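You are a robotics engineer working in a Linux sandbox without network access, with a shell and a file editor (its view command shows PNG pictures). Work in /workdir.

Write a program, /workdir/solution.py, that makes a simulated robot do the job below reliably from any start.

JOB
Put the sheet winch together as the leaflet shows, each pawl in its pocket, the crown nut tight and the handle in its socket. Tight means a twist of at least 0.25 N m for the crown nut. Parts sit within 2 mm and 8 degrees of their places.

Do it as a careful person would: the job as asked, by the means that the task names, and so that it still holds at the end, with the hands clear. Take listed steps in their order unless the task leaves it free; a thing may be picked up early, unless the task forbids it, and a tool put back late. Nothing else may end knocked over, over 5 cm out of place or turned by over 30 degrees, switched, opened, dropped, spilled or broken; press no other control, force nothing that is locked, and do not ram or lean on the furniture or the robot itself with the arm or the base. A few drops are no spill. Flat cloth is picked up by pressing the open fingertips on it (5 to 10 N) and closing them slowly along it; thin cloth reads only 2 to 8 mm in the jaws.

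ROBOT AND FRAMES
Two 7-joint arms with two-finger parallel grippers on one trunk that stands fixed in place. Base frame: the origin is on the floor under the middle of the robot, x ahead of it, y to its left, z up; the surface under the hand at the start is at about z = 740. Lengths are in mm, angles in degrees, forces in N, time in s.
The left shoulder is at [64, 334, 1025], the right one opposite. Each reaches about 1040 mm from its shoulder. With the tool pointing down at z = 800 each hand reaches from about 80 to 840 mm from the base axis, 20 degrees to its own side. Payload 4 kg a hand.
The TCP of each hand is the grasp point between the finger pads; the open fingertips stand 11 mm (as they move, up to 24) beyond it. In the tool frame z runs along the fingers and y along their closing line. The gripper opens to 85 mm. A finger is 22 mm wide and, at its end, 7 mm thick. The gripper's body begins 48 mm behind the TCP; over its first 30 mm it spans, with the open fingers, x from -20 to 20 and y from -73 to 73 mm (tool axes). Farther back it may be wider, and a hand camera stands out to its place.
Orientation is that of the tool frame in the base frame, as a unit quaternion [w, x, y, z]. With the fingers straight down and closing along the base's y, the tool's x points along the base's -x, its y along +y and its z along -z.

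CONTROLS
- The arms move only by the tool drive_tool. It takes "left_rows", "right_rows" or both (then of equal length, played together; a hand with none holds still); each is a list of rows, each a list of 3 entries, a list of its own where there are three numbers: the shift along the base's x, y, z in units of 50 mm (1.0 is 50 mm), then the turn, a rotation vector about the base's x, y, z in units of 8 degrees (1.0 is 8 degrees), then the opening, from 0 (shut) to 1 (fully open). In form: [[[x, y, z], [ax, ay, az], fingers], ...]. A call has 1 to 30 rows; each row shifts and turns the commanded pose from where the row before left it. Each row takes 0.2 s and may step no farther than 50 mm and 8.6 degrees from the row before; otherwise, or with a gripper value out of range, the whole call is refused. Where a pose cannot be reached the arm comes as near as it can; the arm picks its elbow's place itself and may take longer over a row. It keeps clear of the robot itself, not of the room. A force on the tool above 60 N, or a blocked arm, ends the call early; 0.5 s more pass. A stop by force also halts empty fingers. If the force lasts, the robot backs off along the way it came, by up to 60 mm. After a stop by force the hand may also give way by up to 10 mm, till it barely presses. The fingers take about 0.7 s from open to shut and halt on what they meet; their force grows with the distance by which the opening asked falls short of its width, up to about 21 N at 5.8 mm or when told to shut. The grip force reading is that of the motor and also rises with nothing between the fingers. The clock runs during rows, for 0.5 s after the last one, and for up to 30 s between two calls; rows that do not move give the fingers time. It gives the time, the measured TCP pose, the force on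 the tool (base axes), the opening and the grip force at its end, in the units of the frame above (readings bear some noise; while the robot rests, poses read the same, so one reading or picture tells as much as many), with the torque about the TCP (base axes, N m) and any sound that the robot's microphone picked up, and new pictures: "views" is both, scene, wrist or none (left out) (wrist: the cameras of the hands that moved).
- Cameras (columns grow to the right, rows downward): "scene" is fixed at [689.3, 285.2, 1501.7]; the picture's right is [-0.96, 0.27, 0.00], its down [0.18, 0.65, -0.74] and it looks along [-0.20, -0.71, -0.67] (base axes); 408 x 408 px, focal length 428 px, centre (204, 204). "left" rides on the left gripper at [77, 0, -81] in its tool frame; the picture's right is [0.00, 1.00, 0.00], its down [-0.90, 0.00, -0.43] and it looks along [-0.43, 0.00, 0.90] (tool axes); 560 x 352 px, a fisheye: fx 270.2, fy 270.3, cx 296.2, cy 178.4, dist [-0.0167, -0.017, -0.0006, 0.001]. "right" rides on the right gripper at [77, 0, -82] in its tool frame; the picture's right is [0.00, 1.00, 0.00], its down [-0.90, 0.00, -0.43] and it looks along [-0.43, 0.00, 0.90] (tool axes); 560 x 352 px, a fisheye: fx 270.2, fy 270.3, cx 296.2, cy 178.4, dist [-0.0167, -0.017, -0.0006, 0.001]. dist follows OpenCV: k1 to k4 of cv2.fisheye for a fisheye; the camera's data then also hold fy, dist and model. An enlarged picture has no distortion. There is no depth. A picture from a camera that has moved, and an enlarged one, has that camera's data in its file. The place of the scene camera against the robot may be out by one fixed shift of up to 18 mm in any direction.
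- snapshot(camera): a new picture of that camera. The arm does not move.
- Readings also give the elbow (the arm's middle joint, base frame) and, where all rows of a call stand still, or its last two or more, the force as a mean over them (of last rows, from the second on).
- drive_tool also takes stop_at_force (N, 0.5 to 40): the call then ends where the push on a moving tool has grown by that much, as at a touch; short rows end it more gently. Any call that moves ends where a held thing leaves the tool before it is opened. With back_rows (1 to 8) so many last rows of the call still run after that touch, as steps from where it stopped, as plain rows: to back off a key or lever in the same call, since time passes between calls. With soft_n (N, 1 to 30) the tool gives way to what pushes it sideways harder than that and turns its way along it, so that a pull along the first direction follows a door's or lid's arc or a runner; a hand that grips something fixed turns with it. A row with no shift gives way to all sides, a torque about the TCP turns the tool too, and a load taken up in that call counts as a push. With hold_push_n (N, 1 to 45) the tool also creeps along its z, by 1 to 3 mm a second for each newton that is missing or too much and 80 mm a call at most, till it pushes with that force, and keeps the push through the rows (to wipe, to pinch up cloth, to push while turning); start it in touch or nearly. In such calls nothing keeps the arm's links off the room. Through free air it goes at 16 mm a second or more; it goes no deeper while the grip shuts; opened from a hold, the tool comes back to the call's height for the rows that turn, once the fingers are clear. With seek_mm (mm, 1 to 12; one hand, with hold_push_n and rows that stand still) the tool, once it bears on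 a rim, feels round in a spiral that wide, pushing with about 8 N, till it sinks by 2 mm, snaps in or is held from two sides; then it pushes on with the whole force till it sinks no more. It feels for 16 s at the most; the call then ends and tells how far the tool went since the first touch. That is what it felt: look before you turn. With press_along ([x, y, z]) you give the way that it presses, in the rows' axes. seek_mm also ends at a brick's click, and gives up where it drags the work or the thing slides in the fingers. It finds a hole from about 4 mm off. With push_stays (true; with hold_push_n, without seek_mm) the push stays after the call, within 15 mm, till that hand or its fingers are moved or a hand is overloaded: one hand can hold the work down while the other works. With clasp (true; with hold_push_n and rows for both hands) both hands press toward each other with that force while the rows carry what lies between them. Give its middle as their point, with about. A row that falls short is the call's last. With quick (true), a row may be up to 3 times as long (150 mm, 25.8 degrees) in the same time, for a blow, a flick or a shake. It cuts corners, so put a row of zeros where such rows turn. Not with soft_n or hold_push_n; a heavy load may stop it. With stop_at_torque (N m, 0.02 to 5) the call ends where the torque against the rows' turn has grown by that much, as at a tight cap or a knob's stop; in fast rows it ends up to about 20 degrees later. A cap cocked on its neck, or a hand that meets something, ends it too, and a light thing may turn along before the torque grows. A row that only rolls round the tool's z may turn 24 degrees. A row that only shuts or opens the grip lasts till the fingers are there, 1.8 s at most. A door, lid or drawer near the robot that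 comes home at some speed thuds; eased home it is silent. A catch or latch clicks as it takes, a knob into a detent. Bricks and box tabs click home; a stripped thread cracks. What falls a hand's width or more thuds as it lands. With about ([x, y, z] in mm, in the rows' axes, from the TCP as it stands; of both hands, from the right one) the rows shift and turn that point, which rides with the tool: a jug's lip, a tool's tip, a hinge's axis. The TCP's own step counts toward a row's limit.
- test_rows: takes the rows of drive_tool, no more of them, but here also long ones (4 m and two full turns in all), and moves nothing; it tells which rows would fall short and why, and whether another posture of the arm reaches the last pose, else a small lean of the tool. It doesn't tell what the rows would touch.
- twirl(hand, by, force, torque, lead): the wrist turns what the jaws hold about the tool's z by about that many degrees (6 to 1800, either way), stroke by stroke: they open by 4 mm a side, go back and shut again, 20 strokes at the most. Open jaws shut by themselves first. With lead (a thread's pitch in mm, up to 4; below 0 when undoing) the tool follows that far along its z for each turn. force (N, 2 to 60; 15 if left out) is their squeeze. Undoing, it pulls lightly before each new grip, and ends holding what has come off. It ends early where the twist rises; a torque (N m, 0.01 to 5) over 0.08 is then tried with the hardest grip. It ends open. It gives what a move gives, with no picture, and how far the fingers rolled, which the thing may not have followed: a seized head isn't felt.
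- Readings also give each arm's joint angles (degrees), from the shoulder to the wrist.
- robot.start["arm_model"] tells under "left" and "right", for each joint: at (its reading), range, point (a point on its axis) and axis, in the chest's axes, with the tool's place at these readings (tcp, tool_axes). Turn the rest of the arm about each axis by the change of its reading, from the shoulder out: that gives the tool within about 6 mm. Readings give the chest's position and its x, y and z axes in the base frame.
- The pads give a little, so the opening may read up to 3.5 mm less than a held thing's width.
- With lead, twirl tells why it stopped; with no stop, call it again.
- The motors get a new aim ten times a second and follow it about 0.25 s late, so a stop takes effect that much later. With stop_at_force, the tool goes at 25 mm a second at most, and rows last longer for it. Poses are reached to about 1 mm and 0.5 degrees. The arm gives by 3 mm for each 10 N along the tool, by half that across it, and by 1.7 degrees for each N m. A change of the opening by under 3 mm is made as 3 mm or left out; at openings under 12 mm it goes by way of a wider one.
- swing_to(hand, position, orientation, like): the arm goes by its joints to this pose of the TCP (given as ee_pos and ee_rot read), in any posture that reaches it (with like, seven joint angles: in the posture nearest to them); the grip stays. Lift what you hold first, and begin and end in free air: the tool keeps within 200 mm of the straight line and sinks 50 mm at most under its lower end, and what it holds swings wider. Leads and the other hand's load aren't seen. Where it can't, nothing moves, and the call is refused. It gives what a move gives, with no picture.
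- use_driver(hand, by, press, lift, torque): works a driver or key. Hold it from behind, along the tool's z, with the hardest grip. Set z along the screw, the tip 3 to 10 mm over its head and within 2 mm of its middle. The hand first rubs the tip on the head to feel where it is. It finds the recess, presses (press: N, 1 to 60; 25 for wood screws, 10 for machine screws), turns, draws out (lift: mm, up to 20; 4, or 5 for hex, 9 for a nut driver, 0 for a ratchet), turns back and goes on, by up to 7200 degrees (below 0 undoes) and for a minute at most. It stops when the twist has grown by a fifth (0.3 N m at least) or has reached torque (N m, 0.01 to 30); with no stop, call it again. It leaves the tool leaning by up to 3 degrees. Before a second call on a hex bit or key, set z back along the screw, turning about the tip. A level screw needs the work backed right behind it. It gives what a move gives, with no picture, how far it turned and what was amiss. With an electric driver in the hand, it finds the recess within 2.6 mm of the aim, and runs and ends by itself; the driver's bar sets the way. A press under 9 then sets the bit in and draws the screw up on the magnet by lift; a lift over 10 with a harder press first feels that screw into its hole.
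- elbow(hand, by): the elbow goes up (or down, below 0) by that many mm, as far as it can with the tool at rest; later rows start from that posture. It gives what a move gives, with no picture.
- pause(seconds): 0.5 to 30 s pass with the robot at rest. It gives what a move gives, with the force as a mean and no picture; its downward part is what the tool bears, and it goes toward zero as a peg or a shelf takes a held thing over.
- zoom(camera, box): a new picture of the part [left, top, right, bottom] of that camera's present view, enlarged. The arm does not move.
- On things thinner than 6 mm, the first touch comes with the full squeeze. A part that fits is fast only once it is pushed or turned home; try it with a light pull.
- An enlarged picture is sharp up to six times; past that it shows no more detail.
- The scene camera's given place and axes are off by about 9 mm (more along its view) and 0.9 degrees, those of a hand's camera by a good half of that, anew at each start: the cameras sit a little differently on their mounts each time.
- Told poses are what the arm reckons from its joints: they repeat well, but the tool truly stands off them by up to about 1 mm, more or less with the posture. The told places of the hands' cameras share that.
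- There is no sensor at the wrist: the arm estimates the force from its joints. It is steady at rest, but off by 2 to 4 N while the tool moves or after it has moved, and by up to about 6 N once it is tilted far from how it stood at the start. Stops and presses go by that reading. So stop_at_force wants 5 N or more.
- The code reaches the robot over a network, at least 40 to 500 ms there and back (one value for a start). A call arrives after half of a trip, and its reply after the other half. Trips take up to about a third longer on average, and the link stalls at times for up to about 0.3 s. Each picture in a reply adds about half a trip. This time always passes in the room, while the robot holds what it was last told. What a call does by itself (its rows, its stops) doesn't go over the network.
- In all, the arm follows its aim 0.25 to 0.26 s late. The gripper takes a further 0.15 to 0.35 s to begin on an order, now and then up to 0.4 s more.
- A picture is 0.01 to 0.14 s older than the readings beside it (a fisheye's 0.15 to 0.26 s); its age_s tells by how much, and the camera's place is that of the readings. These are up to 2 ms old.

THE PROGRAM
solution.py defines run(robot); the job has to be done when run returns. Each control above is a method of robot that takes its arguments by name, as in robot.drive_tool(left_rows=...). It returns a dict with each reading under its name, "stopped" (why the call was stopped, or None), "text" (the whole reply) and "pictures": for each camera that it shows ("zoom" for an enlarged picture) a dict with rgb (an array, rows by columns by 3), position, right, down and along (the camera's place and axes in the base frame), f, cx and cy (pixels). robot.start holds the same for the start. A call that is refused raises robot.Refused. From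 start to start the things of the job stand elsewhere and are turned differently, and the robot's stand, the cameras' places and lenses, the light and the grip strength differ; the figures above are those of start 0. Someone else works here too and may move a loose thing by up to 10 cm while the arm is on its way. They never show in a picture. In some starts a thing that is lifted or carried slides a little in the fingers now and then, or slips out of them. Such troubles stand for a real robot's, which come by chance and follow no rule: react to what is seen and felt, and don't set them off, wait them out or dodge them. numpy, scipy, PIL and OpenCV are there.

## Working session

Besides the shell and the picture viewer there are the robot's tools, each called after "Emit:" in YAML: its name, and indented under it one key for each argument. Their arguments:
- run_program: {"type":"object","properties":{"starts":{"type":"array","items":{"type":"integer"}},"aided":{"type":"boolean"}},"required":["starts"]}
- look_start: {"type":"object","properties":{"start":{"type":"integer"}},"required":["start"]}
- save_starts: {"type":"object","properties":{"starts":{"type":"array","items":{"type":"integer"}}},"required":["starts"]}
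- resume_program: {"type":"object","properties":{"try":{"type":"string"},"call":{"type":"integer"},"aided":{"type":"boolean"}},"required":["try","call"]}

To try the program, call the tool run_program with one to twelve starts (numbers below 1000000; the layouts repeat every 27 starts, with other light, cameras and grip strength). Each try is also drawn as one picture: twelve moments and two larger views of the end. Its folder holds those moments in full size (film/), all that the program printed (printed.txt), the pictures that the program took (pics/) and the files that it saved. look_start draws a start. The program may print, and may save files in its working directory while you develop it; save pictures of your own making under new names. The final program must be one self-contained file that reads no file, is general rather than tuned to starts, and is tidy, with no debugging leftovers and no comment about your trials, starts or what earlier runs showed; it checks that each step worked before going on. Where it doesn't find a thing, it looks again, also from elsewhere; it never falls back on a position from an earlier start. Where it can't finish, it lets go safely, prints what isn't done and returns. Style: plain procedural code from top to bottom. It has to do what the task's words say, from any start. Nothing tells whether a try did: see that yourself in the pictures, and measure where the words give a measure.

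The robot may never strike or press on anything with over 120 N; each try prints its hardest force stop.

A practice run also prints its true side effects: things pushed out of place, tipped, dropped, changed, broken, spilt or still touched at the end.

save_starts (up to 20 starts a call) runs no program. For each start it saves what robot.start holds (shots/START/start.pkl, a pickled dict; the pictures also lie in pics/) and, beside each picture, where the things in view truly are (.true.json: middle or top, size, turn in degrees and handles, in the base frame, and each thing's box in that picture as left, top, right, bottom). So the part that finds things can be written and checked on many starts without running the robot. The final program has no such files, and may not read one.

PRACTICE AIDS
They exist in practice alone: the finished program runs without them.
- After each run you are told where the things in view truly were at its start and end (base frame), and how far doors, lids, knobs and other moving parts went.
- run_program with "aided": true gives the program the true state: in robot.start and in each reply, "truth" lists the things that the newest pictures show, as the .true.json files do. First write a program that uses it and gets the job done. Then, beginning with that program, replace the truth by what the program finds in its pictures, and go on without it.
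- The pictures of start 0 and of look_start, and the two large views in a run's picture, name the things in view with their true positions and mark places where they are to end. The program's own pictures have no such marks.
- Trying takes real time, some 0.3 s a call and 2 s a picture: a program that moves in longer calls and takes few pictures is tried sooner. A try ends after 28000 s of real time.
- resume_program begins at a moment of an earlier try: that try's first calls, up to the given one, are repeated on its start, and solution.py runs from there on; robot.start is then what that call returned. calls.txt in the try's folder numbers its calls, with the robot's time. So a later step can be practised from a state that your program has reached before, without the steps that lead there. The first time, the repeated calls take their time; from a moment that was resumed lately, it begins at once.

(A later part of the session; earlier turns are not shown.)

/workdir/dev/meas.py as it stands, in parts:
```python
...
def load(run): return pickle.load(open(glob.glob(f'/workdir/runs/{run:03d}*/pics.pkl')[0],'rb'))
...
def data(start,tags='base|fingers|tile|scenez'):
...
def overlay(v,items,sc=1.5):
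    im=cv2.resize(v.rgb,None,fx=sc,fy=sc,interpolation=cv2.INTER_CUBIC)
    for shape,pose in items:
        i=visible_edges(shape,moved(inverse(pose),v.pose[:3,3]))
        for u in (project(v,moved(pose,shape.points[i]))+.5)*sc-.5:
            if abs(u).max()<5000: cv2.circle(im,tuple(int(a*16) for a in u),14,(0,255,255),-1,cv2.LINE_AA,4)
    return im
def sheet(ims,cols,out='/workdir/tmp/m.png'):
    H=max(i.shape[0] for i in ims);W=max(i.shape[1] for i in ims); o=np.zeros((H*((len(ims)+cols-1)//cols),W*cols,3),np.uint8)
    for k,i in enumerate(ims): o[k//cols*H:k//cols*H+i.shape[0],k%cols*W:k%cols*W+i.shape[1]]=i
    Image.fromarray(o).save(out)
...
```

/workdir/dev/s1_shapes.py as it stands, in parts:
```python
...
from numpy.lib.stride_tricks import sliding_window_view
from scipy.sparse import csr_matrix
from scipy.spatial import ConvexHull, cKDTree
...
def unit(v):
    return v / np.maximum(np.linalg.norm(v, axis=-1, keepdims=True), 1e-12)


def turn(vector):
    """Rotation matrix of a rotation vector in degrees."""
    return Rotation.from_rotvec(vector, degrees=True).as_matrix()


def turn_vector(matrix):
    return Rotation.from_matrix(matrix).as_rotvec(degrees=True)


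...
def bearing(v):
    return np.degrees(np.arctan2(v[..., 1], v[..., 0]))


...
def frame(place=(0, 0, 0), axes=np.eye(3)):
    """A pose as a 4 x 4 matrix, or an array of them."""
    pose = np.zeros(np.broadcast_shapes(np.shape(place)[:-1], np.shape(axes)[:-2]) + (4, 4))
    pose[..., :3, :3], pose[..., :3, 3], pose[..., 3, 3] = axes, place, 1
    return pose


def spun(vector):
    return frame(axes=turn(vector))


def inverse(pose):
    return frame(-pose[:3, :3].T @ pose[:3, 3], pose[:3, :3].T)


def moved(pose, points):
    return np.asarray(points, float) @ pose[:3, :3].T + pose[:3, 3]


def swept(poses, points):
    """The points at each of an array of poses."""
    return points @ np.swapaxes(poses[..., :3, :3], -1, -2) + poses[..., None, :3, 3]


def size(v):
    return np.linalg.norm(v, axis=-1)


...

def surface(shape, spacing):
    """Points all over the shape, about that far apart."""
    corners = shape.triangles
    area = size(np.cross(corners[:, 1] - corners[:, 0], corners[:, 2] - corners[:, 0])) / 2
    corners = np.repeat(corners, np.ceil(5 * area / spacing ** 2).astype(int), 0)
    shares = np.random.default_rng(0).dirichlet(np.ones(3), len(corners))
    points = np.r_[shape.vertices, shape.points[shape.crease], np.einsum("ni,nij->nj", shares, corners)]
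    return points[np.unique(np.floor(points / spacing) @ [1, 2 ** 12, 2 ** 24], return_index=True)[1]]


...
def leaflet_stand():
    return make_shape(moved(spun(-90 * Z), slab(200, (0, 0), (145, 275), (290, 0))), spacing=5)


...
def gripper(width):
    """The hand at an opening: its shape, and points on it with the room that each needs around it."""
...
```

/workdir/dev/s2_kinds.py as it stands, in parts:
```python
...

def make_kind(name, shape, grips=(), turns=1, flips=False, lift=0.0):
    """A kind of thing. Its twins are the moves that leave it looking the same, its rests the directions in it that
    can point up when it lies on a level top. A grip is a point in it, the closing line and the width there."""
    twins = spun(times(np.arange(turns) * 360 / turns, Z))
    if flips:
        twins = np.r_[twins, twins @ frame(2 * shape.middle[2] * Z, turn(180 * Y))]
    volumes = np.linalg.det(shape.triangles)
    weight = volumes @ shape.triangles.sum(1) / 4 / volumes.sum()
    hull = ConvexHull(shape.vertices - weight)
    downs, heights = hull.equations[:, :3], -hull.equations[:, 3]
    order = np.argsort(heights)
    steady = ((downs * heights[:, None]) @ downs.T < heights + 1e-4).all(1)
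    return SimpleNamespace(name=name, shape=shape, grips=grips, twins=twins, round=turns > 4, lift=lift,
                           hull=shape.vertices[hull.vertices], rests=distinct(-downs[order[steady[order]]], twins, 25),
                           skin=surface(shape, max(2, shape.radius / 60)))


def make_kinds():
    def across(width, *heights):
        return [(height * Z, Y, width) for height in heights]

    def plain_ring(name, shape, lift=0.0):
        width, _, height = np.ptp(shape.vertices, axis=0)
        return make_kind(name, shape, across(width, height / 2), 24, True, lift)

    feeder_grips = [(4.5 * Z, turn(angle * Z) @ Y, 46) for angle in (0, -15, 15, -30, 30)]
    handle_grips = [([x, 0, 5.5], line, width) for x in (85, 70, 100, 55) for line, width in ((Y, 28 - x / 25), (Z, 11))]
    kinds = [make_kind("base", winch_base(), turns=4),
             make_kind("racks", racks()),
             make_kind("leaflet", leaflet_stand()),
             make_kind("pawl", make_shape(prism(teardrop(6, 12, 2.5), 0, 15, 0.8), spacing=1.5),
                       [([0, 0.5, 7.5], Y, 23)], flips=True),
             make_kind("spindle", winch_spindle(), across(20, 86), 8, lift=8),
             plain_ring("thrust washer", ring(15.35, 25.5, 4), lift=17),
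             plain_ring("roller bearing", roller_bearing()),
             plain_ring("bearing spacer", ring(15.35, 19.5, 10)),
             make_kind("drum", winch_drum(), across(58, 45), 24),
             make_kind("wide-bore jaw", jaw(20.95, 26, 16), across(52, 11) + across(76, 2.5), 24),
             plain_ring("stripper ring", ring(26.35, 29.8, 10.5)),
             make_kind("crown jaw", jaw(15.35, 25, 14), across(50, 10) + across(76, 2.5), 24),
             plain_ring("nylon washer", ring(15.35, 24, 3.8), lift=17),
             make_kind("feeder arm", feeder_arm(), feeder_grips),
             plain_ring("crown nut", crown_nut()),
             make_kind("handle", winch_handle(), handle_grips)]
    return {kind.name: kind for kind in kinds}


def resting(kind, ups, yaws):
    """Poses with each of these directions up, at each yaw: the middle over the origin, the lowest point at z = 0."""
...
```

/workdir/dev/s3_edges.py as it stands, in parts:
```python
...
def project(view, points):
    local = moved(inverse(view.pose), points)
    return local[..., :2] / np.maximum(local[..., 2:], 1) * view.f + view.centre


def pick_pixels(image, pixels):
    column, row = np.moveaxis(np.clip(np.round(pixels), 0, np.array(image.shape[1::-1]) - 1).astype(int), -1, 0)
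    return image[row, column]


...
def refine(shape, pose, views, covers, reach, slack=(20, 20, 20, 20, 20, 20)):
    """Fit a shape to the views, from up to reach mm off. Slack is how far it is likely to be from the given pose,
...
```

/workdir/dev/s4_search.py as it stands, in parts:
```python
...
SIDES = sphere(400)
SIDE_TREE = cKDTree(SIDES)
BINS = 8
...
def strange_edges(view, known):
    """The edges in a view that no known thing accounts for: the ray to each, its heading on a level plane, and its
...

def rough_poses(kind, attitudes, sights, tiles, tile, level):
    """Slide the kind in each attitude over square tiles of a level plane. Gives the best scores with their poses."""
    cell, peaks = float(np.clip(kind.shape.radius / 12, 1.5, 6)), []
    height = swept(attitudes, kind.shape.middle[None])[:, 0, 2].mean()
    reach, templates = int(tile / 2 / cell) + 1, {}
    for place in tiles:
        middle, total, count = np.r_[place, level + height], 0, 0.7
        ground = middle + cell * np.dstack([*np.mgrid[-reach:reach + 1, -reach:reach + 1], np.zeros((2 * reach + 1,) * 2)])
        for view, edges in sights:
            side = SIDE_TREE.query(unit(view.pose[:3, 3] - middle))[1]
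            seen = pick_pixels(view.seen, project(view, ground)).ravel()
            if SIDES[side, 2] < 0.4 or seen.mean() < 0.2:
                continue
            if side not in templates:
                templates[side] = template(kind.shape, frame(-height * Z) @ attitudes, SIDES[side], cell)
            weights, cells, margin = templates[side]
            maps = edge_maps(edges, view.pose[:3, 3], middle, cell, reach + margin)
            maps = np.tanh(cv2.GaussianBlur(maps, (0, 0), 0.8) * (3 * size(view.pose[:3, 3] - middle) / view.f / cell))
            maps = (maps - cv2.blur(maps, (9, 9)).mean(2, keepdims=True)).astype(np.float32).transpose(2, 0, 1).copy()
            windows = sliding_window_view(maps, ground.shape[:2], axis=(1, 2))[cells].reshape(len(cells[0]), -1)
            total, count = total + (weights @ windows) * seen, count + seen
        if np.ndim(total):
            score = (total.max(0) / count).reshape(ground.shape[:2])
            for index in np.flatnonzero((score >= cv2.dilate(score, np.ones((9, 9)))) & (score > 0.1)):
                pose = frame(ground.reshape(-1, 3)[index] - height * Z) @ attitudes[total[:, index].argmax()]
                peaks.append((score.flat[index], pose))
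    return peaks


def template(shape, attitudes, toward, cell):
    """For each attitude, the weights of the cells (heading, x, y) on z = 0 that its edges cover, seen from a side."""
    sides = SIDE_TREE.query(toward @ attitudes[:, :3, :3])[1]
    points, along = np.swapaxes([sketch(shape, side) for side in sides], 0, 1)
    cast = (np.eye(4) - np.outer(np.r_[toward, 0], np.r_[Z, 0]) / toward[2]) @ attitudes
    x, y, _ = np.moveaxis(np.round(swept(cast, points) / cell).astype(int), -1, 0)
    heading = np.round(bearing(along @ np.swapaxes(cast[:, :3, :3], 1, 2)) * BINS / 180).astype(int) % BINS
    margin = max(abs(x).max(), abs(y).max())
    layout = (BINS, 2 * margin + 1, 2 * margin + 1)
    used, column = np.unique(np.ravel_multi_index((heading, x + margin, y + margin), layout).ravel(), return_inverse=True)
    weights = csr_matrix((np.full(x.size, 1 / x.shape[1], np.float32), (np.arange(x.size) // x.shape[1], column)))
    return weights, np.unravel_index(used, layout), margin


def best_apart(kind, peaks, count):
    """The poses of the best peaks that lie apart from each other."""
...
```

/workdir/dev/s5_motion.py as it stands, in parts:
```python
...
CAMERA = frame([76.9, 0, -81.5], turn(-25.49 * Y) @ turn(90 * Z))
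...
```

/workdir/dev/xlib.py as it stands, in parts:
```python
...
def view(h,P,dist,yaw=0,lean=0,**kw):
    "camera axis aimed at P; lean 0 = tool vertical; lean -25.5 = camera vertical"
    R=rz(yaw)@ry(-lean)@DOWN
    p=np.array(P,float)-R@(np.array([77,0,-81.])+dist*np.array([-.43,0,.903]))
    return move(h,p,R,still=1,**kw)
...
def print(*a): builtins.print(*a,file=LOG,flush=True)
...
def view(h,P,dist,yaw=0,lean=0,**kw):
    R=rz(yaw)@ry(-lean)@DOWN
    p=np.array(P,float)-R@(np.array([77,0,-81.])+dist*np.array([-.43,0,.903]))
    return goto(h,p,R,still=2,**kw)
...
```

```bash
cd /workdir; python - <<'E'
s=open('dev/s2_kinds.py').read()
s=s.replace("flips=False, lift=0.0):\n    \"\"\"A kind","flips=False, lift=0.0, spacing=2):\n    \"\"\"A kind").replace("surface(shape, max(2, shape.radius / 60))","surface(shape, spacing)")
s=s.replace('make_kind("leaflet", leaflet_stand())','make_kind("leaflet", leaflet_stand(), spacing=6)')
open('dev/s2_kinds.py','w').write(s)
E
cat >> dev/s3_edges.py <<'E'


def best_fit(shape, pose, views, covers, reach, slack, tries):
    """Like refine, but begun afresh a number of times from near the best fit so far."""
    chance = np.random.default_rng(0)
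    best = refine(shape, pose, views, covers, reach, slack)
    for _ in range(tries):
        jolt = chance.uniform(0.15, 1) * reach
        middle = moved(best[0], shape.middle)
        start = frame(jolt * chance.normal(size=4) @ np.r_[0.5 * np.eye(3), [unit(views[0].pose[:3, 3] - middle)]]) @ best[0]
        best = max(best, refine(shape, start, views, covers, max(jolt, 1), slack), key=lambda fit: fit[1])
    return best
E
cat > dev/s6_find.py <<'E'


# ---------------------------------------------------------------- finding things

def solve_mount(base, views, fits):
    """How the camera sits against its told place, so that the base, as each view shows it, is in one level pose."""
    def poses(v):
        return frame(v[:3], turn(v[3:6])), frame(v[6:9]) @ fits[0] @ spun(v[9:])

    def misfit(v):
        mount, pose = poses(v)
        seen = [moved(view.told @ mount @ inverse(view.pose) @ fit, points) for view, fit in zip(views, fits)]
        return np.r_[(seen - moved(pose, points)).ravel(), v[:3] / 15, v[3:6] / 1.5, 3000 * pose[2, :2]]

    points = base.shape.middle + 70 * np.r_[np.eye(3), -np.eye(3)]
    solution = least_squares(misfit, np.zeros(12))
    return *poses(solution.x), abs(solution.fun[:-8]).max()
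E
sed -i 's/^from scipy.sparse import csr_matrix/from scipy.optimize import least_squares\nfrom scipy.sparse import csr_matrix/' dev/s1_shapes.py
cat > tmp/t2.py <<'E'
exec(open('/workdir/dev/meas.py').read())
K=make_kinds(); base=K['base']; out={}
for n in map(int,sys.argv[1:]):
    V,bench,T=data(n,'base|scenez'); out[n]={}
    for cam in ('scene','left','right'):
        t=time.time(); F=[]; W=[v for v in V if v.cam==cam]
        for v in W:
            if v.cam=='scene': tiles=[(x,y) for x in range(0,1001,200) for y in range(-1000,1001,200)]
            else: tiles=[bench[:2,3]+[17,-12]]
            P=rough_poses(base,resting(base,[Z],np.arange(0,90,7.5)),[(v,strange_edges(v,[]))],tiles,200 if v.cam=='scene' else 100,740)
            q,s,l=best_fit(base.shape,best_apart(base,P,1)[0],[v],[],8,(30,30,20,1,1,10),12)
            q=max(q@base.twins,key=lambda p:p[:3,0]@bench[:3,0]); F.append((q,s))
        if cam=='scene' or len(W)<3: print(n,cam,[(f[0][:3,3]-bench[:3,3],round(f[1],2)) for f in F]); continue
        m,p,e=solve_mount(base,W,[f[0] for f in F]); out[n][cam]=m,p
        print(n,cam,np.array([f[1] for f in F]),'mount',m[:3,3],turn_vector(m[:3,:3]),'base',p[:3,3]-bench[:3,3],round(bearing(p[:3,0]),2),'err %.2f'%e,round(time.time()-t,1))
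    pickle.dump(out[n],open(f'/workdir/tmp/cal_{n}.pkl','wb'))
E
export OMP_NUM_THREADS=1; (python tmp/t2.py 27 32 28 33 34 35 > tmp/a.txt &  python tmp/t2.py 36 41 46 48 49 52 > tmp/b.txt; wait); cat tmp/a.txt tmp/b.txt
```

```text
27 scene [(array([-6.36,  3.33, -7.9 ]), np.float64(0.46))]
27 left [0.66 0.48 0.63] mount [-1.46  1.33  3.45] [0.11 0.19 0.42] base [-0.71 -0.54  0.14] -45.07 err 0.65 4.8
27 right [0.68 0.66 0.77] mount [-2.36  1.29 12.01] [0.38 0.11 0.32] base [ 0.29 -0.8  -0.97] -45.07 err 0.28 4.9
32 scene [(array([-15.5 ,  14.08,   7.32]), np.float64(0.52))]
32 left [0.69 0.17 0.6 ] mount [ -8.88  54.62 -13.33] [ 2.87  1.54 -0.77] base [-31.58  19.63  25.12] 1.32 err 9.60 6.4
32 right [0.63 0.57 0.73] mount [ 1.64  5.25 -3.48] [ 0.2  -0.55 -0.02] base [ 0.14 -1.28 -0.45] -0.04 err 0.20 5.4
28 scene [(array([-10.8 , -11.79,  -2.8 ]), np.float64(0.52))]
28 left [0.68 0.44 0.56] mount [ 4.91 -3.11 -8.46] [0.5  0.01 0.07] base [0.39 0.54 0.41] 44.97 err 0.18 5.3
28 right [0.62 0.46 0.62] mount [ 0.6  -0.27  4.29] [0.38 0.12 0.07] base [ 0.53 -0.02 -1.11] 44.99 err 0.33 4.5
33 scene [(array([ 20.61, -23.6 ,   7.55]), np.float64(0.51))]
33 left [0.64 0.08 0.55] mount [ -8.67 -20.06  -9.33] [-0.12  0.96  2.06] base [ 23.96 -14.3   -8.16] 3.63 err 29.55 3.9
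33 right [0.63 0.55 0.73] mount [ 0.93  0.41 -0.86] [0.42 0.16 0.13] base [ 0.58  0.11 -0.15] 0.02 err 0.61 3.7
34 scene [(array([ 6.76,  4.65, -2.54]), np.float64(0.5))]
34 left [0.68 0.09 0.58] mount [ -7.25 -80.43   9.13] [-2.45  0.68  2.07] base [ 61.84 -40.75 -32.66] 2.59 err 28.79 4.1
34 right [0.3  0.14 0.66] mount [-8.99 60.79 -4.34] [6.81 1.24 1.87] base [-15.1  -10.33  23.79] -13.3 err 27.91 3.9
35 scene [(array([ -2.6 ,  -4.29, -24.8 ]), np.float64(0.48))]
35 left [0.59 0.47 0.47] mount [-3.86  1.49 -6.22] [-0.29 -0.16 -0.25] base [ 1.04 -0.33  0.76] 0.05 err 0.38 4.5
35 right [0.39 0.6  0.66] mount [  4.24 -26.24  -7.44] [-5.34 -0.14 -1.74] base [-0.42 -0.19 -1.03] 10.22 err 16.82 4.5
36 scene [(array([ 9.69, -9.2 , -5.86]), np.float64(0.52))]
36 left [0.57 0.44 0.49] mount [-4.76  3.91  4.01] [-0.35  0.   -0.02] base [-0.02 -0.99  1.15] -0.17 err 0.21 5.0
36 right [0.58 0.55 0.68] mount [ -1.58  -0.51 -13.22] [0.15 0.03 0.26] base [-0.7   0.22 -0.65] 0.11 err 0.30 4.8
41 scene [(array([-0.85,  9.08, -6.11]), np.float64(0.51))]
41 left [0.15 0.49 0.57] mount [ 21.07  41.47 -25.82] [ 3.27 -3.43  6.77] base [-13.04 -19.78  25.07] 31.11 err 21.61 6.6
41 right [0.57 0.38 0.52] mount [-4.03 -1.29 -0.31] [ 0.22 -0.12 -0.17] base [-0.21  1.52 -1.65] 45.04 err 0.24 5.8
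46 scene [(array([  3.05,  -2.92, -20.57]), np.float64(0.51))]
46 left [0.75 0.56 0.67] mount [-7.63 -4.52  1.37] [ 0.05 -0.03  0.19] base [0.18 1.02 0.17] 0.11 err 0.28 5.3
46 right [0.69 0.15 0.71] mount [  9.2   22.64 -20.84] [-0.6  -2.08  1.65] base [-18.22  -3.18  25.02] -1.98 err 6.61 4.0
48 scene [(array([  2.66,  13.05, -41.17]), np.float64(0.55))]
48 left [0.7  0.48 0.61] mount [ 1.81  3.13 -1.73] [-0.26  0.16 -0.16] base [-1.04  0.2   1.49] 0.02 err 0.23 4.2
48 right [0.7  0.56 0.69] mount [ 2.27 -4.06 -3.14] [-0.07  0.36 -0.42] base [-0.61  0.25 -1.38] -0.04 err 0.19 4.5
49 scene [(array([  8.45, -11.12, -18.35]), np.float64(0.51))]
49 left [0.74 0.13 0.7 ] mount [  2.99  86.1  -25.11] [ 1.79 -0.34 -3.14] base [-60.33  34.17  42.92] -3.06 err 18.38 4.1
49 right [0.54 0.58 0.71] mount [-0.92  3.88  5.49] [0.04 0.08 0.05] base [-0.44  0.31 -1.22] 0.03 err 0.28 4.6
52 scene [(array([ -1.33,  16.32, -23.36]), np.float64(0.51))]
52 left [0.67 0.52 0.62] mount [-0.42 -2.05 -1.02] [ 0.35  0.58 -0.05] base [-0.37  0.43  0.34] -0.11 err 0.31 4.9
52 right [0.66 0.57 0.76] mount [ 1.29  0.06 -2.28] [-0.06 -0.17 -0.14] base [ 0.32  0.12 -0.36] -0.1 err 0.25 4.9
```

```bash
cd /workdir; python - <<'E'
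s=open('dev/s4_search.py').read()
s=s.replace("def rough_poses(kind, attitudes, sights, tiles, tile, level):","def rough_poses(kind, attitudes, sights, tiles, tile, level, cell):")
s=s.replace("    cell, peaks = float(np.clip(kind.shape.radius / 12, 1.5, 6)), []\n","").replace("reach, templates = int(tile / 2 / cell) + 1, {}","reach, templates, peaks = int(tile / 2 / cell) + 1, {}, []")
open('dev/s4_search.py','w').write(s)
s=open('tmp/t2.py').read()
s=s.replace("100,740)","100,740,5 if v.cam=='scene' else 2.5)").replace("np.arange(0,90,7.5))","np.arange(0,90,5) if v.cam=='scene' else [bearing(bench[:3,0])+1])").replace("[],8,(30,30,20,1,1,10),12","[],6,(30,30,10,1,1,3),8")
open('tmp/t2.py','w').write(s)
E
export OMP_NUM_THREADS=1; (python tmp/t2.py 27 32 28 33 34 35 > tmp/a.txt &  python tmp/t2.py 36 41 46 48 49 52 > tmp/b.txt; wait); cat tmp/a.txt tmp/b.txt | grep -v scene | sed 's/mount.*base//'
```

```text
27 left [0.67 0.14 0.63]  [-9.72 15.83 13.63] -45.25 err 8.34 3.3
27 right [0.69 0.68 0.78]  [ 0.3  -0.81 -1.  ] -45.08 err 0.27 2.9
32 left [0.69 0.09 0.6 ]  [-46.06  25.8   34.03] 0.36 err 8.63 3.0
32 right [0.64 0.57 0.73]  [ 0.14 -1.28 -0.45] -0.04 err 0.20 2.8Traceback (most recent call last):
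  File "/workdir/tmp/t2.py", line 11, in <module>
    q,s,l=best_fit(base.shape,best_apart(base,P,1)[0],[v],[],6,(30,30,10,1,1,3),8)
                              ~~~~~~~~~~~~~~~~~~~~^^^
IndexError: list index out of range
Traceback (most recent call last):
  File "/workdir/tmp/t2.py", line 11, in <module>
    q,s,l=best_fit(base.shape,best_apart(base,P,1)[0],[v],[],6,(30,30,10,1,1,3),8)
                              ~~~~~~~~~~~~~~~~~~~~^^^
IndexError: list index out of range
```

```bash
cd /workdir; cat > tmp/t3.py <<'E'
exec(open('/workdir/dev/meas.py').read())
K=make_kinds(); base=K['base']; ims=[]
V,bench,T=data(32,'base')
for v in V[3:5]:
    e=strange_edges(v,[]); im=np.zeros_like(v.rgb); im[v.edges[0],v.edges[1]]=v.edges[4][:,None]*255
    ims+=[v.rgb,im,overlay(v,[(base.shape,bench)],1)]
sheet(ims,3)
E
export OMP_NUM_THREADS=1; python tmp/t3.py
```

```text
(no output)
```

View /workdir/tmp/m.png

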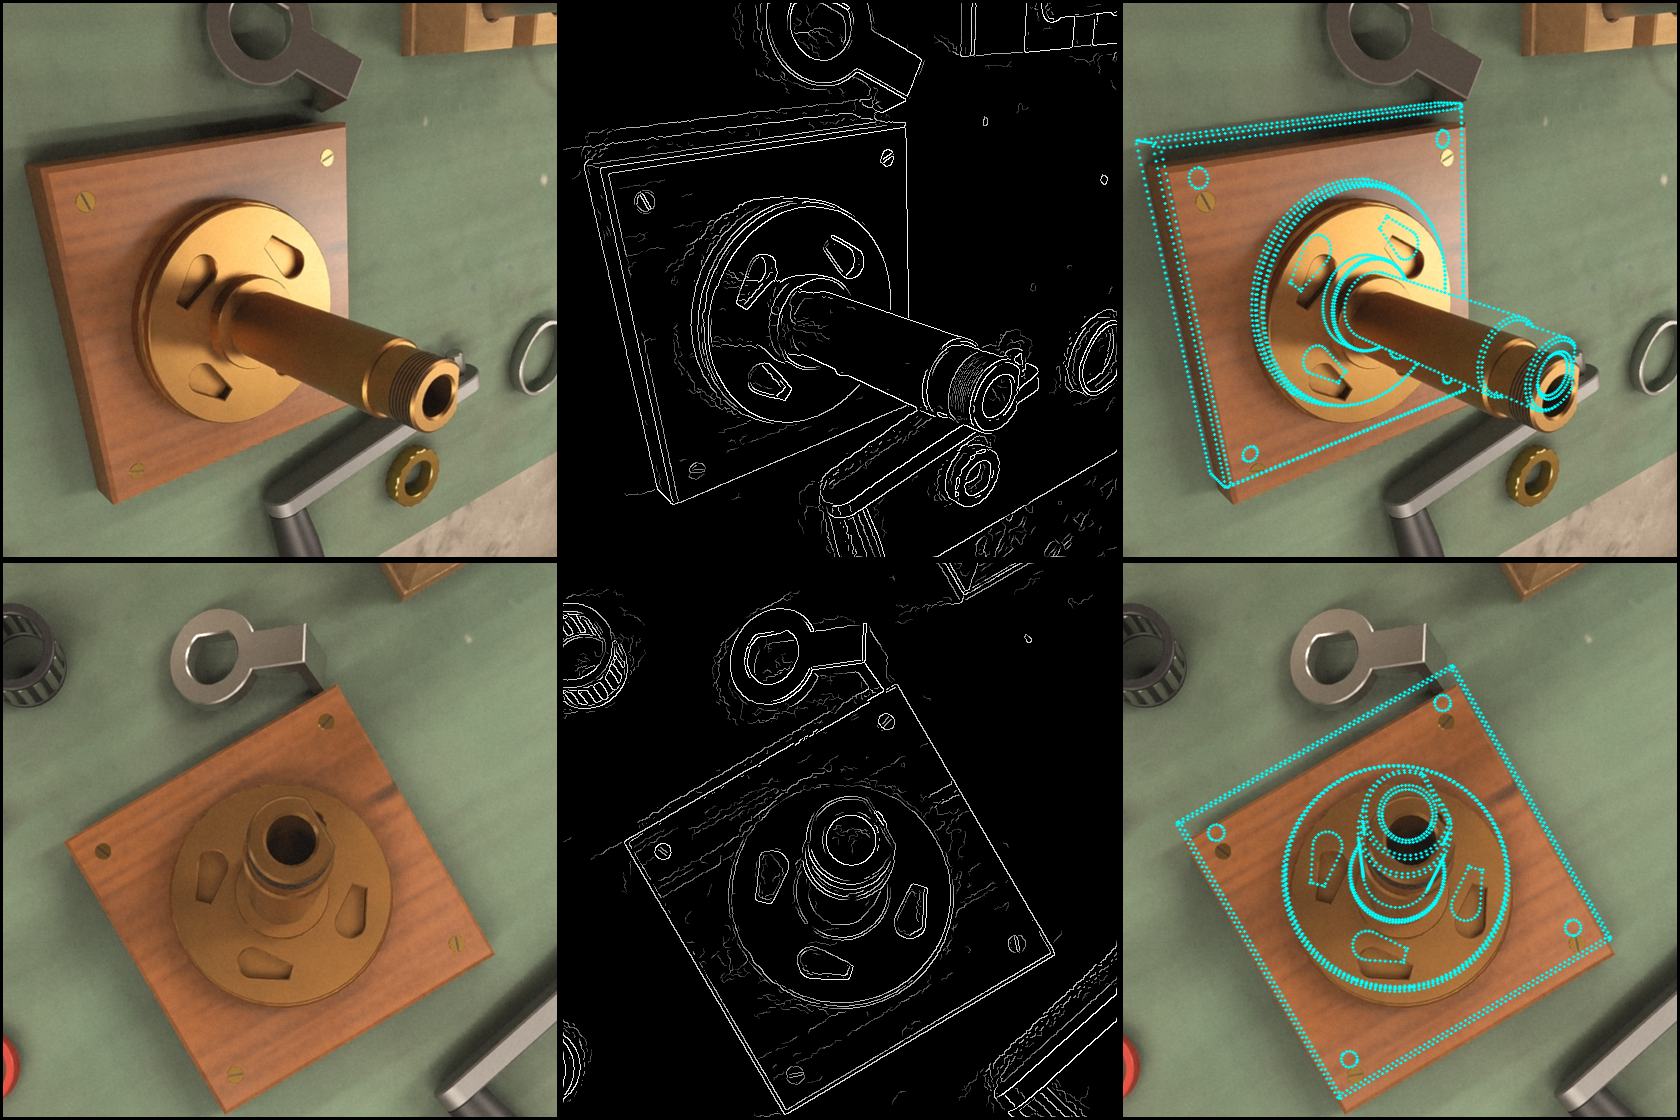

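```bash
cd /workdir; python - <<'E'
s=open('dev/s4_search.py').read()
s=s.replace('''            side = SIDE_TREE.query(unit(view.pose[:3, 3] - middle))[1]
''','''            eye = view.pose[:3, 3] - middle
            side, distance = SIDE_TREE.query(unit(eye))[1], 1.3 ** round(np.log(size(eye)) / np.log(1.3))
''')
s=s.replace('''            if side not in templates:
                templates[side] = template(kind.shape, frame(-height * Z) @ attitudes, SIDES[side], cell)
            weights, cells, margin = templates[side]
''','''            if (side, distance) not in templates:
                templates[side, distance] = template(kind.shape, frame(-height * Z) @ attitudes, distance * SIDES[side], cell)
            weights, cells, margin = templates[side, distance]
''')
s=s.replace("(3 * size(view.pose[:3, 3] - middle) / view.f / cell)","(3 * size(eye) / view.f / cell)")
s=s.replace("height = swept(attitudes, kind.shape.middle[None])[:, 0, 2].mean()","height = np.median(swept(attitudes, kind.shape.points[kind.shape.crease][::20])[..., 2])")
s=s.replace('''def template(shape, attitudes, toward, cell):
    """For each attitude, the weights of the cells (heading, x, y) on z = 0 that its edges cover, seen from a side."""
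    sides = SIDE_TREE.query(toward @ attitudes[:, :3, :3])[1]''','''def template(shape, attitudes, eye, cell):
    """For each attitude, the weights of the cells (heading, x, y) on z = 0 that its edges cover, seen from the eye."""
    sides = SIDE_TREE.query(unit(eye) @ attitudes[:, :3, :3])[1]''')
a=s.index("    cast = (np.eye(4)"); b=s.index("    margin = max(")
s=s[:a]+'''    cast, ahead = (eye - rays * eye[2] / rays[..., 2:] for rays in (swept(attitudes, p) - eye for p in (points, points + along)))
    x, y, _ = np.moveaxis(np.round(cast / cell).astype(int), -1, 0)
    heading = np.round(bearing(ahead - cast) * BINS / 180).astype(int) % BINS
'''+s[b:]
open('dev/s4_search.py','w').write(s)
E
export OMP_NUM_THREADS=1; (python tmp/t2.py 27 32 28 33 34 35 > tmp/a.txt &  python tmp/t2.py 36 41 46 48 49 52 > tmp/b.txt; wait); cat tmp/a.txt tmp/b.txt | grep -v scene | sed 's/mount.*base//'
```

```text
27 left [0.67 0.5  0.63]  [-0.69 -0.57  0.13] -45.07 err 0.65 3.1
27 right [0.69 0.68 0.78]  [ 0.3  -0.81 -1.  ] -45.08 err 0.27 3.0
32 left [0.69 0.52 0.6 ]  [ 0.88 -0.    0.32] 0.09 err 0.17 2.8
32 right [0.64 0.57 0.73]  [ 0.14 -1.28 -0.45] -0.04 err 0.20 3.3
28 left [0.68 0.44 0.56]  [0.42 0.54 0.38] 44.97 err 0.18 3.4
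28 right [0.62 0.46 0.62]  [ 0.43 -0.13 -1.03] 45.02 err 0.35 3.1
33 left [0.65 0.47 0.55]  [-0.8   1.01  1.01] -0.08 err 0.39 3.2
33 right [0.64 0.55 0.74]  [ 0.7   0.2  -0.32] 0.03 err 0.58 3.2
34 left [0.68 0.51 0.58]  [-1.   -1.7   0.72] -0.08 err 0.42 2.9
34 right [0.56 0.45 0.66]  [-0.59 -0.64 -0.99] -0.01 err 0.20 2.9
35 left [0.6  0.47 0.47]  [ 1.07 -0.33  0.73] 0.05 err 0.37 3.0
35 right [0.63 0.59 0.66]  [-0.98 -0.59 -0.66] 0.02 err 0.33 3.1
36 left [0.59 0.45 0.49]  [ 0.04 -1.03  1.12] -0.17 err 0.23 2.7
36 right [0.59 0.56 0.69]  [-0.73  0.21 -0.63] 0.11 err 0.29 2.9
41 left [0.66 0.49 0.57]  [-0.49  1.05 -0.06] 45.03 err 0.24 2.6
41 right [0.57 0.39 0.52]  [-0.35  1.39 -1.56] 45.05 err 0.23 3.2
46 left [0.75 0.57 0.67]  [0.18 1.08 0.21] 0.13 err 0.30 2.9
46 right [0.69 0.59 0.71]  [-0.06  0.78 -0.5 ] 0.06 err 0.29 3.4
48 left [0.72 0.5  0.61]  [-0.84  0.02  1.3 ] 0.03 err 0.22 3.3
48 right [0.7  0.56 0.68]  [-0.65  0.24 -1.35] -0.05 err 0.20 3.0
49 left [0.74 0.65 0.7 ]  [0.27 0.07 0.63] -0.07 err 0.31 3.3
49 right [0.55 0.58 0.71]  [-0.49  0.28 -1.14] 0.03 err 0.27 3.5
52 left [0.68 0.53 0.62]  [-0.42  0.46  0.38] -0.1 err 0.32 3.4
52 right [0.67 0.58 0.76]  [ 0.33  0.14 -0.37] -0.1 err 0.26 2.9
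```

```bash
cd /workdir; cat >> dev/meas.py <<'E'
NAMES={'winch drum':'drum','winch handle':'handle','winch spindle':'spindle'}
def survey_data(n,K):
    V,bench,T=data(n,'tile'); cal=pickle.load(open(f'/workdir/tmp/cal_{n}.pkl','rb'))
    for v in V:
        m,p=cal[v.cam]; off=frame(bench[:3,3]-p[:3,3]); v.pose=off@v.told@m
        v.covers=[(gripper(85).shape,off@v.told@inverse(CAMERA))]
    for t in T: t['name']=NAMES.get(t['name'],t['name'])
    job=SimpleNamespace(table=740.,things=[SimpleNamespace(kind=K[k],pose=bench@frame([265,44,0] if k=='leaflet' else [0,0,0])) for k in ('base','racks','leaflet')])
    job.base=job.things[0]
    return V,bench,T,job
def miss(T,kind,pose):
    d=[size(moved(pose,kind.shape.middle)-t['centre']) for t in T if t['name']==kind.name]
    return min(d) if d else -1
E
cat > tmp/t4.py <<'E'
exec(open('/workdir/dev/meas.py').read())
K=make_kinds()
for n in map(int,sys.argv[1:]):
    t=time.time(); V,bench,T,job=survey_data(n,K); print('views',time.time()-t); t=time.time()
    sights=[(v,strange_edges(v,job.things)) for v in V]; print('edges',time.time()-t)
    tiles=moved(bench,[[x,y,0] for x in range(-200,351,100) for y in range(-500,501,100)])[:,:2]
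    covers=[(t.kind.shape,t.pose) for t in job.things]
    for k in list(K.values())[3:]:
        t=time.time(); cell=float(np.clip(k.shape.radius/12,1.5,5))
        P=rough_poses(k,resting(k,[Z] if k.round else k.rests,np.arange(0,360,10)),sights,tiles,100,740+k.lift,cell); t1=time.time()-t
        o=[]
        for p in best_apart(k,P,7 if k.name=='pawl' else 4):
            q,s,l=refine(k.shape,p,V,covers,1.5*cell)
            o.append('%.2f>%.2f(%d)'%([a for a,b in P if b is p][0],s,miss(T,k,q)))
        print(n,k.name,' '.join(o),'t %.1f %.1f'%(t1,time.time()-t-t1))
E
export OMP_NUM_THREADS=1; (python tmp/t4.py 27 > tmp/a.txt &  python tmp/t4.py 32 > tmp/b.txt; wait); cat tmp/a.txt tmp/b.txt
```

```text
views 1.392237663269043
edges 0.8018190860748291
27 pawl 0.48>0.47(1) 0.43>0.52(0) 0.39>0.47(0) 0.34>0.39(523) 0.33>0.40(147) 0.33>0.53(1) 0.33>0.38(229) t 6.0 0.2
27 spindle 0.36>0.67(1) 0.19>0.19(225) 0.19>0.14(244) 0.18>0.22(266) t 0.8 0.3
27 thrust washer 0.56>0.73(1) 0.53>0.54(88) 0.45>0.49(782) 0.33>0.32(547) t 0.7 0.2
27 roller bearing 0.47>0.62(1) 0.32>0.31(285) 0.30>0.23(307) 0.29>0.26(158) t 0.8 0.2
27 bearing spacer 0.31>0.23(784) 0.31>0.24(773) 0.24>0.25(713) 0.23>0.22(860) t 0.8 0.1
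27 drum 0.20>0.17(678) 0.14>0.14(443) 0.13>0.15(12) 0.12>0.11(557) t 1.0 0.4
27 wide-bore jaw 0.52>0.46(238) 0.48>0.59(1) 0.41>0.27(104) 0.35>0.29(545) t 0.7 0.4
27 stripper ring 0.51>0.64(1) 0.41>0.34(650) 0.40>0.25(140) 0.38>0.29(101) t 0.7 0.3
27 crown jaw 0.53>0.65(1) 0.46>0.46(235) 0.40>0.24(133) 0.34>0.31(780) t 0.7 0.3
27 nylon washer 0.51>0.69(0) 0.50>0.52(86) 0.40>0.57(696) 0.33>0.30(461) t 0.7 0.2
27 feeder arm 0.36>0.35(386) 0.36>0.30(290) 0.35>0.40(351) 0.35>0.27(321) t 4.2 0.3
27 crown nut 0.38>0.63(-1) 0.24>0.22(-1) 0.23>0.22(-1) 0.21>0.24(-1) t 0.8 0.2
27 handle 0.47>0.61(1) 0.34>0.36(126) 0.33>0.32(182) 0.32>0.16(580) t 3.4 0.4
views 1.5447843074798584
edges 0.8323042392730713
32 pawl 0.44>0.50(0) 0.43>0.59(0) 0.37>0.44(544) 0.37>0.42(533) 0.37>0.49(0) 0.34>0.55(0) 0.31>0.33(50) t 6.3 0.1
32 spindle 0.35>0.64(0) 0.19>0.16(199) 0.18>0.12(146) 0.18>0.15(141) t 0.6 0.3
32 thrust washer 0.55>0.65(0) 0.51>0.49(88) 0.40>0.52(779) 0.38>0.37(363) t 0.7 0.2
32 roller bearing 0.48>0.56(1) 0.43>0.66(0) 0.31>0.32(151) 0.27>0.27(375) t 0.8 0.2
32 bearing spacer 0.48>0.70(0) 0.28>0.38(194) 0.28>0.23(351) 0.26>0.25(358) t 0.8 0.1
32 drum 0.46>0.66(0) 0.24>0.14(805) 0.16>0.11(268) 0.13>0.12(696) t 0.8 0.3
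32 wide-bore jaw 0.56>0.64(0) 0.49>0.46(540) 0.40>0.28(412) 0.28>0.22(363) t 0.7 0.2
32 stripper ring 0.53>0.69(0) 0.47>0.37(414) 0.40>0.27(134) 0.36>0.28(679) t 0.7 0.2
32 crown jaw 0.53>0.46(541) 0.49>0.68(0) 0.37>0.25(134) 0.26>0.26(778) t 0.7 0.3
32 nylon washer 0.51>0.68(0) 0.48>0.49(88) 0.39>0.62(692) 0.36>0.33(317) t 0.6 0.2
32 feeder arm 0.46>0.54(0) 0.37>0.39(238) 0.34>0.35(243) 0.34>0.25(241) t 4.5 0.3
32 crown nut 0.37>0.67(-1) 0.26>0.27(-1) 0.23>0.26(-1) 0.23>0.17(-1) t 0.7 0.2
32 handle 0.47>0.59(1) 0.37>0.29(40) 0.36>0.30(382) 0.33>0.32(399) t 3.2 0.3
```

```bash
cd /workdir; cat > tmp/t3.py <<'E'
exec(open('/workdir/dev/meas.py').read())
K=make_kinds()
V,bench,T,job=survey_data(27,K)
print([(t['name'],np.round(moved(inverse(bench),t['centre']))) for t in T if t['name'] in ('drum','bearing spacer','feeder arm','roller bearing')])
sheet([overlay(v,[(t.kind.shape,t.pose) for t in job.things[1:]]+v.covers,.3) for v in V],3)
E
export OMP_NUM_THREADS=1; python tmp/t3.py
```

```text
[('roller bearing', array([-148., -127.,   11.])), ('bearing spacer', array([ 44., 439.,   5.])), ('roller bearing', array([269., 258.,  11.])), ('drum', array([-154.,  249.,   28.])), ('feeder arm', array([ 99., 180.,  27.]))]
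```

View /workdir/tmp/m.png

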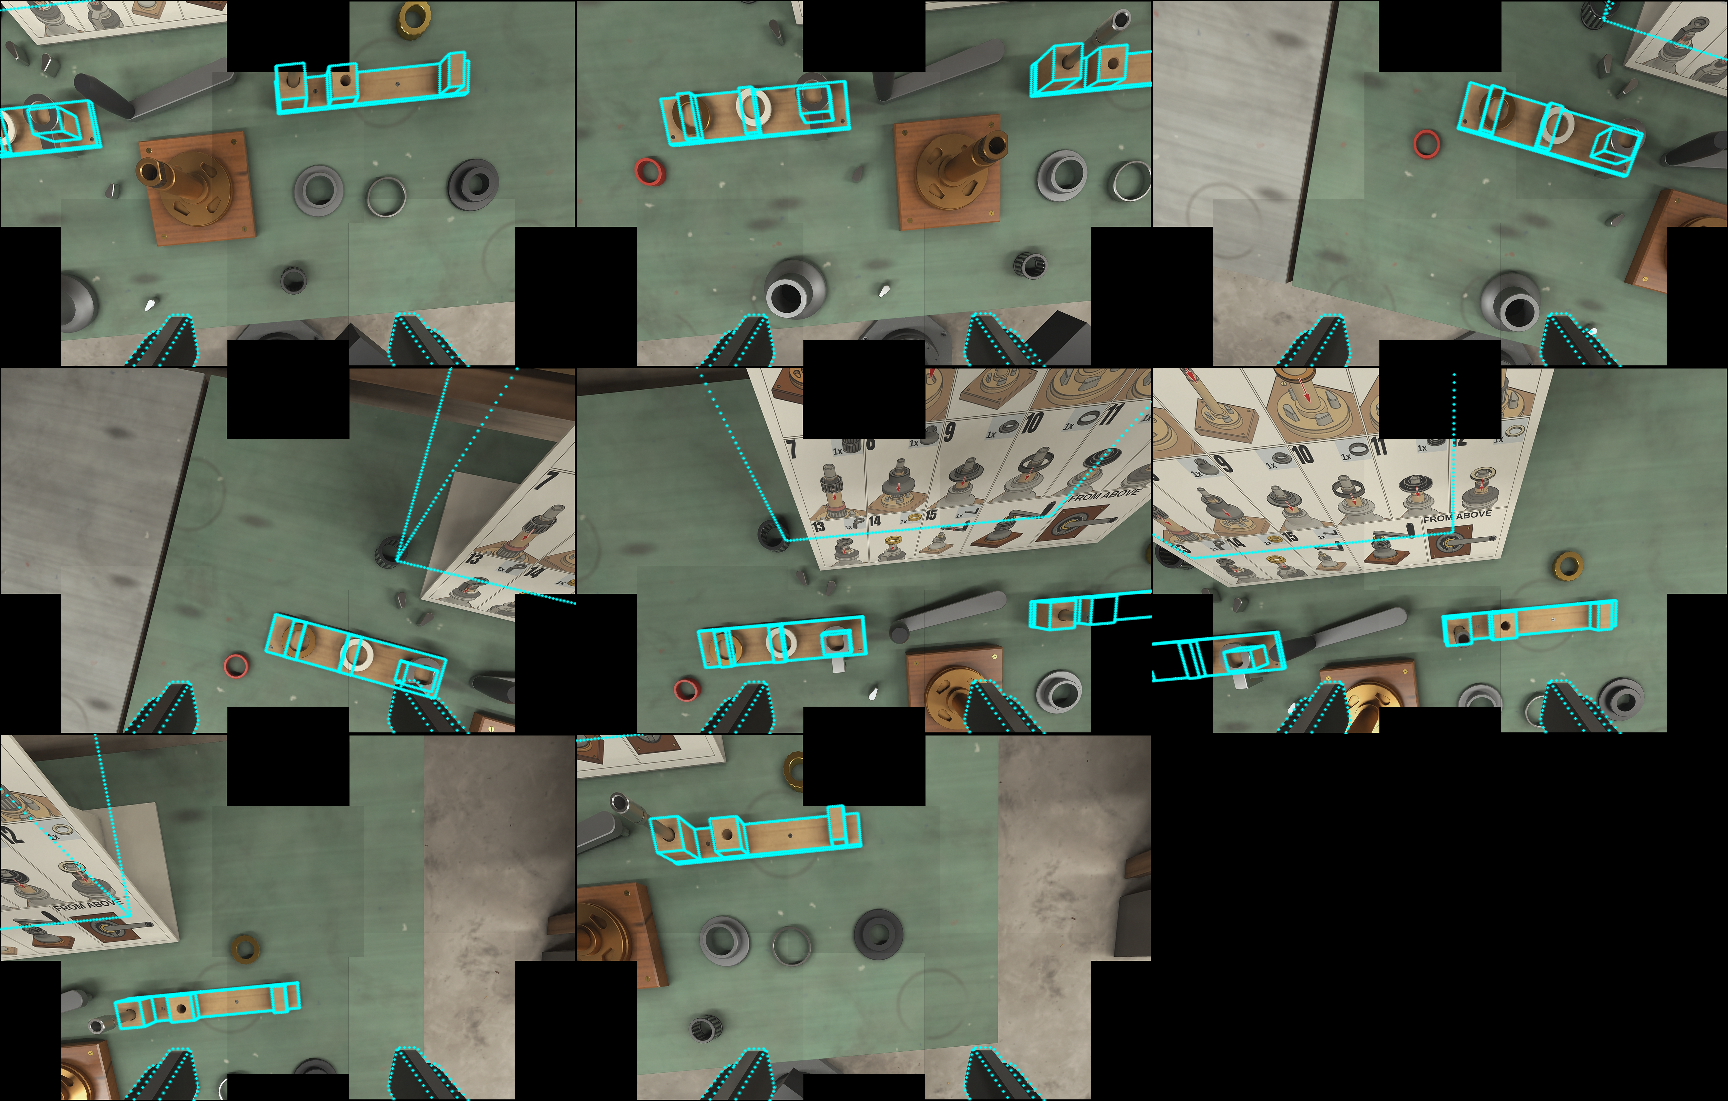

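```bash
cd /workdir; cat >> dev/meas.py <<'E'
def crops(V,items,point,r=60,px=220,n=5):
    out=[]
    for v in sorted(V,key=lambda v:size(v.pose[:3,3]-point)):
        u=project(v,np.array(point,float))
        if not pick_pixels(v.seen,u) or len(out)>=n: continue
        h=r*v.f/moved(inverse(v.pose),point)[2]; sc=px/2/h
        w=SimpleNamespace(pose=v.pose,f=v.f*sc,centre=(v.centre-u)*sc+px/2,rgb=cv2.warpAffine(v.rgb,np.c_[sc*np.eye(2),px/2-u*sc],(px,px),flags=cv2.INTER_CUBIC))
        out.append(overlay(w,items,1))
    return out+[np.zeros((px,px,3),np.uint8)]*(n-len(out))
E
sed -i 's/cv2.circle(im,tuple(int(a\*16) for a in u),14,/cv2.circle(im,tuple(int(a*16) for a in u),7,/' dev/meas.py
cat > tmp/t3.py <<'E'
exec(open('/workdir/dev/meas.py').read())
K=make_kinds()
V,bench,T,job=survey_data(27,K); ims=[]
for t in T:
    if t['name'] in ('drum','bearing spacer'): k=K[t['name']]; ims+=crops(V,[(k.shape,frame(t['centre']-k.shape.middle))],t['centre'],k.shape.radius*1.5)
for v in V[1:6]:
    e=strange_edges(v,job.things); print(len(v.edges[0]),len(e[0]))
    im=np.zeros_like(v.rgb); im[v.edges[0],v.edges[1]]=v.edges[4][:,None]*255; v.rgb=im
for t in T:
    if t['name'] in ('drum','bearing spacer'): k=K[t['name']]; ims+=crops(V,[],t['centre'],k.shape.radius*1.5)
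sheet(ims,5)
E
export OMP_NUM_THREADS=1; python tmp/t3.py
```

```text
95847 76102
90470 76464
77554 49746
132900 64313
131713 61116
```

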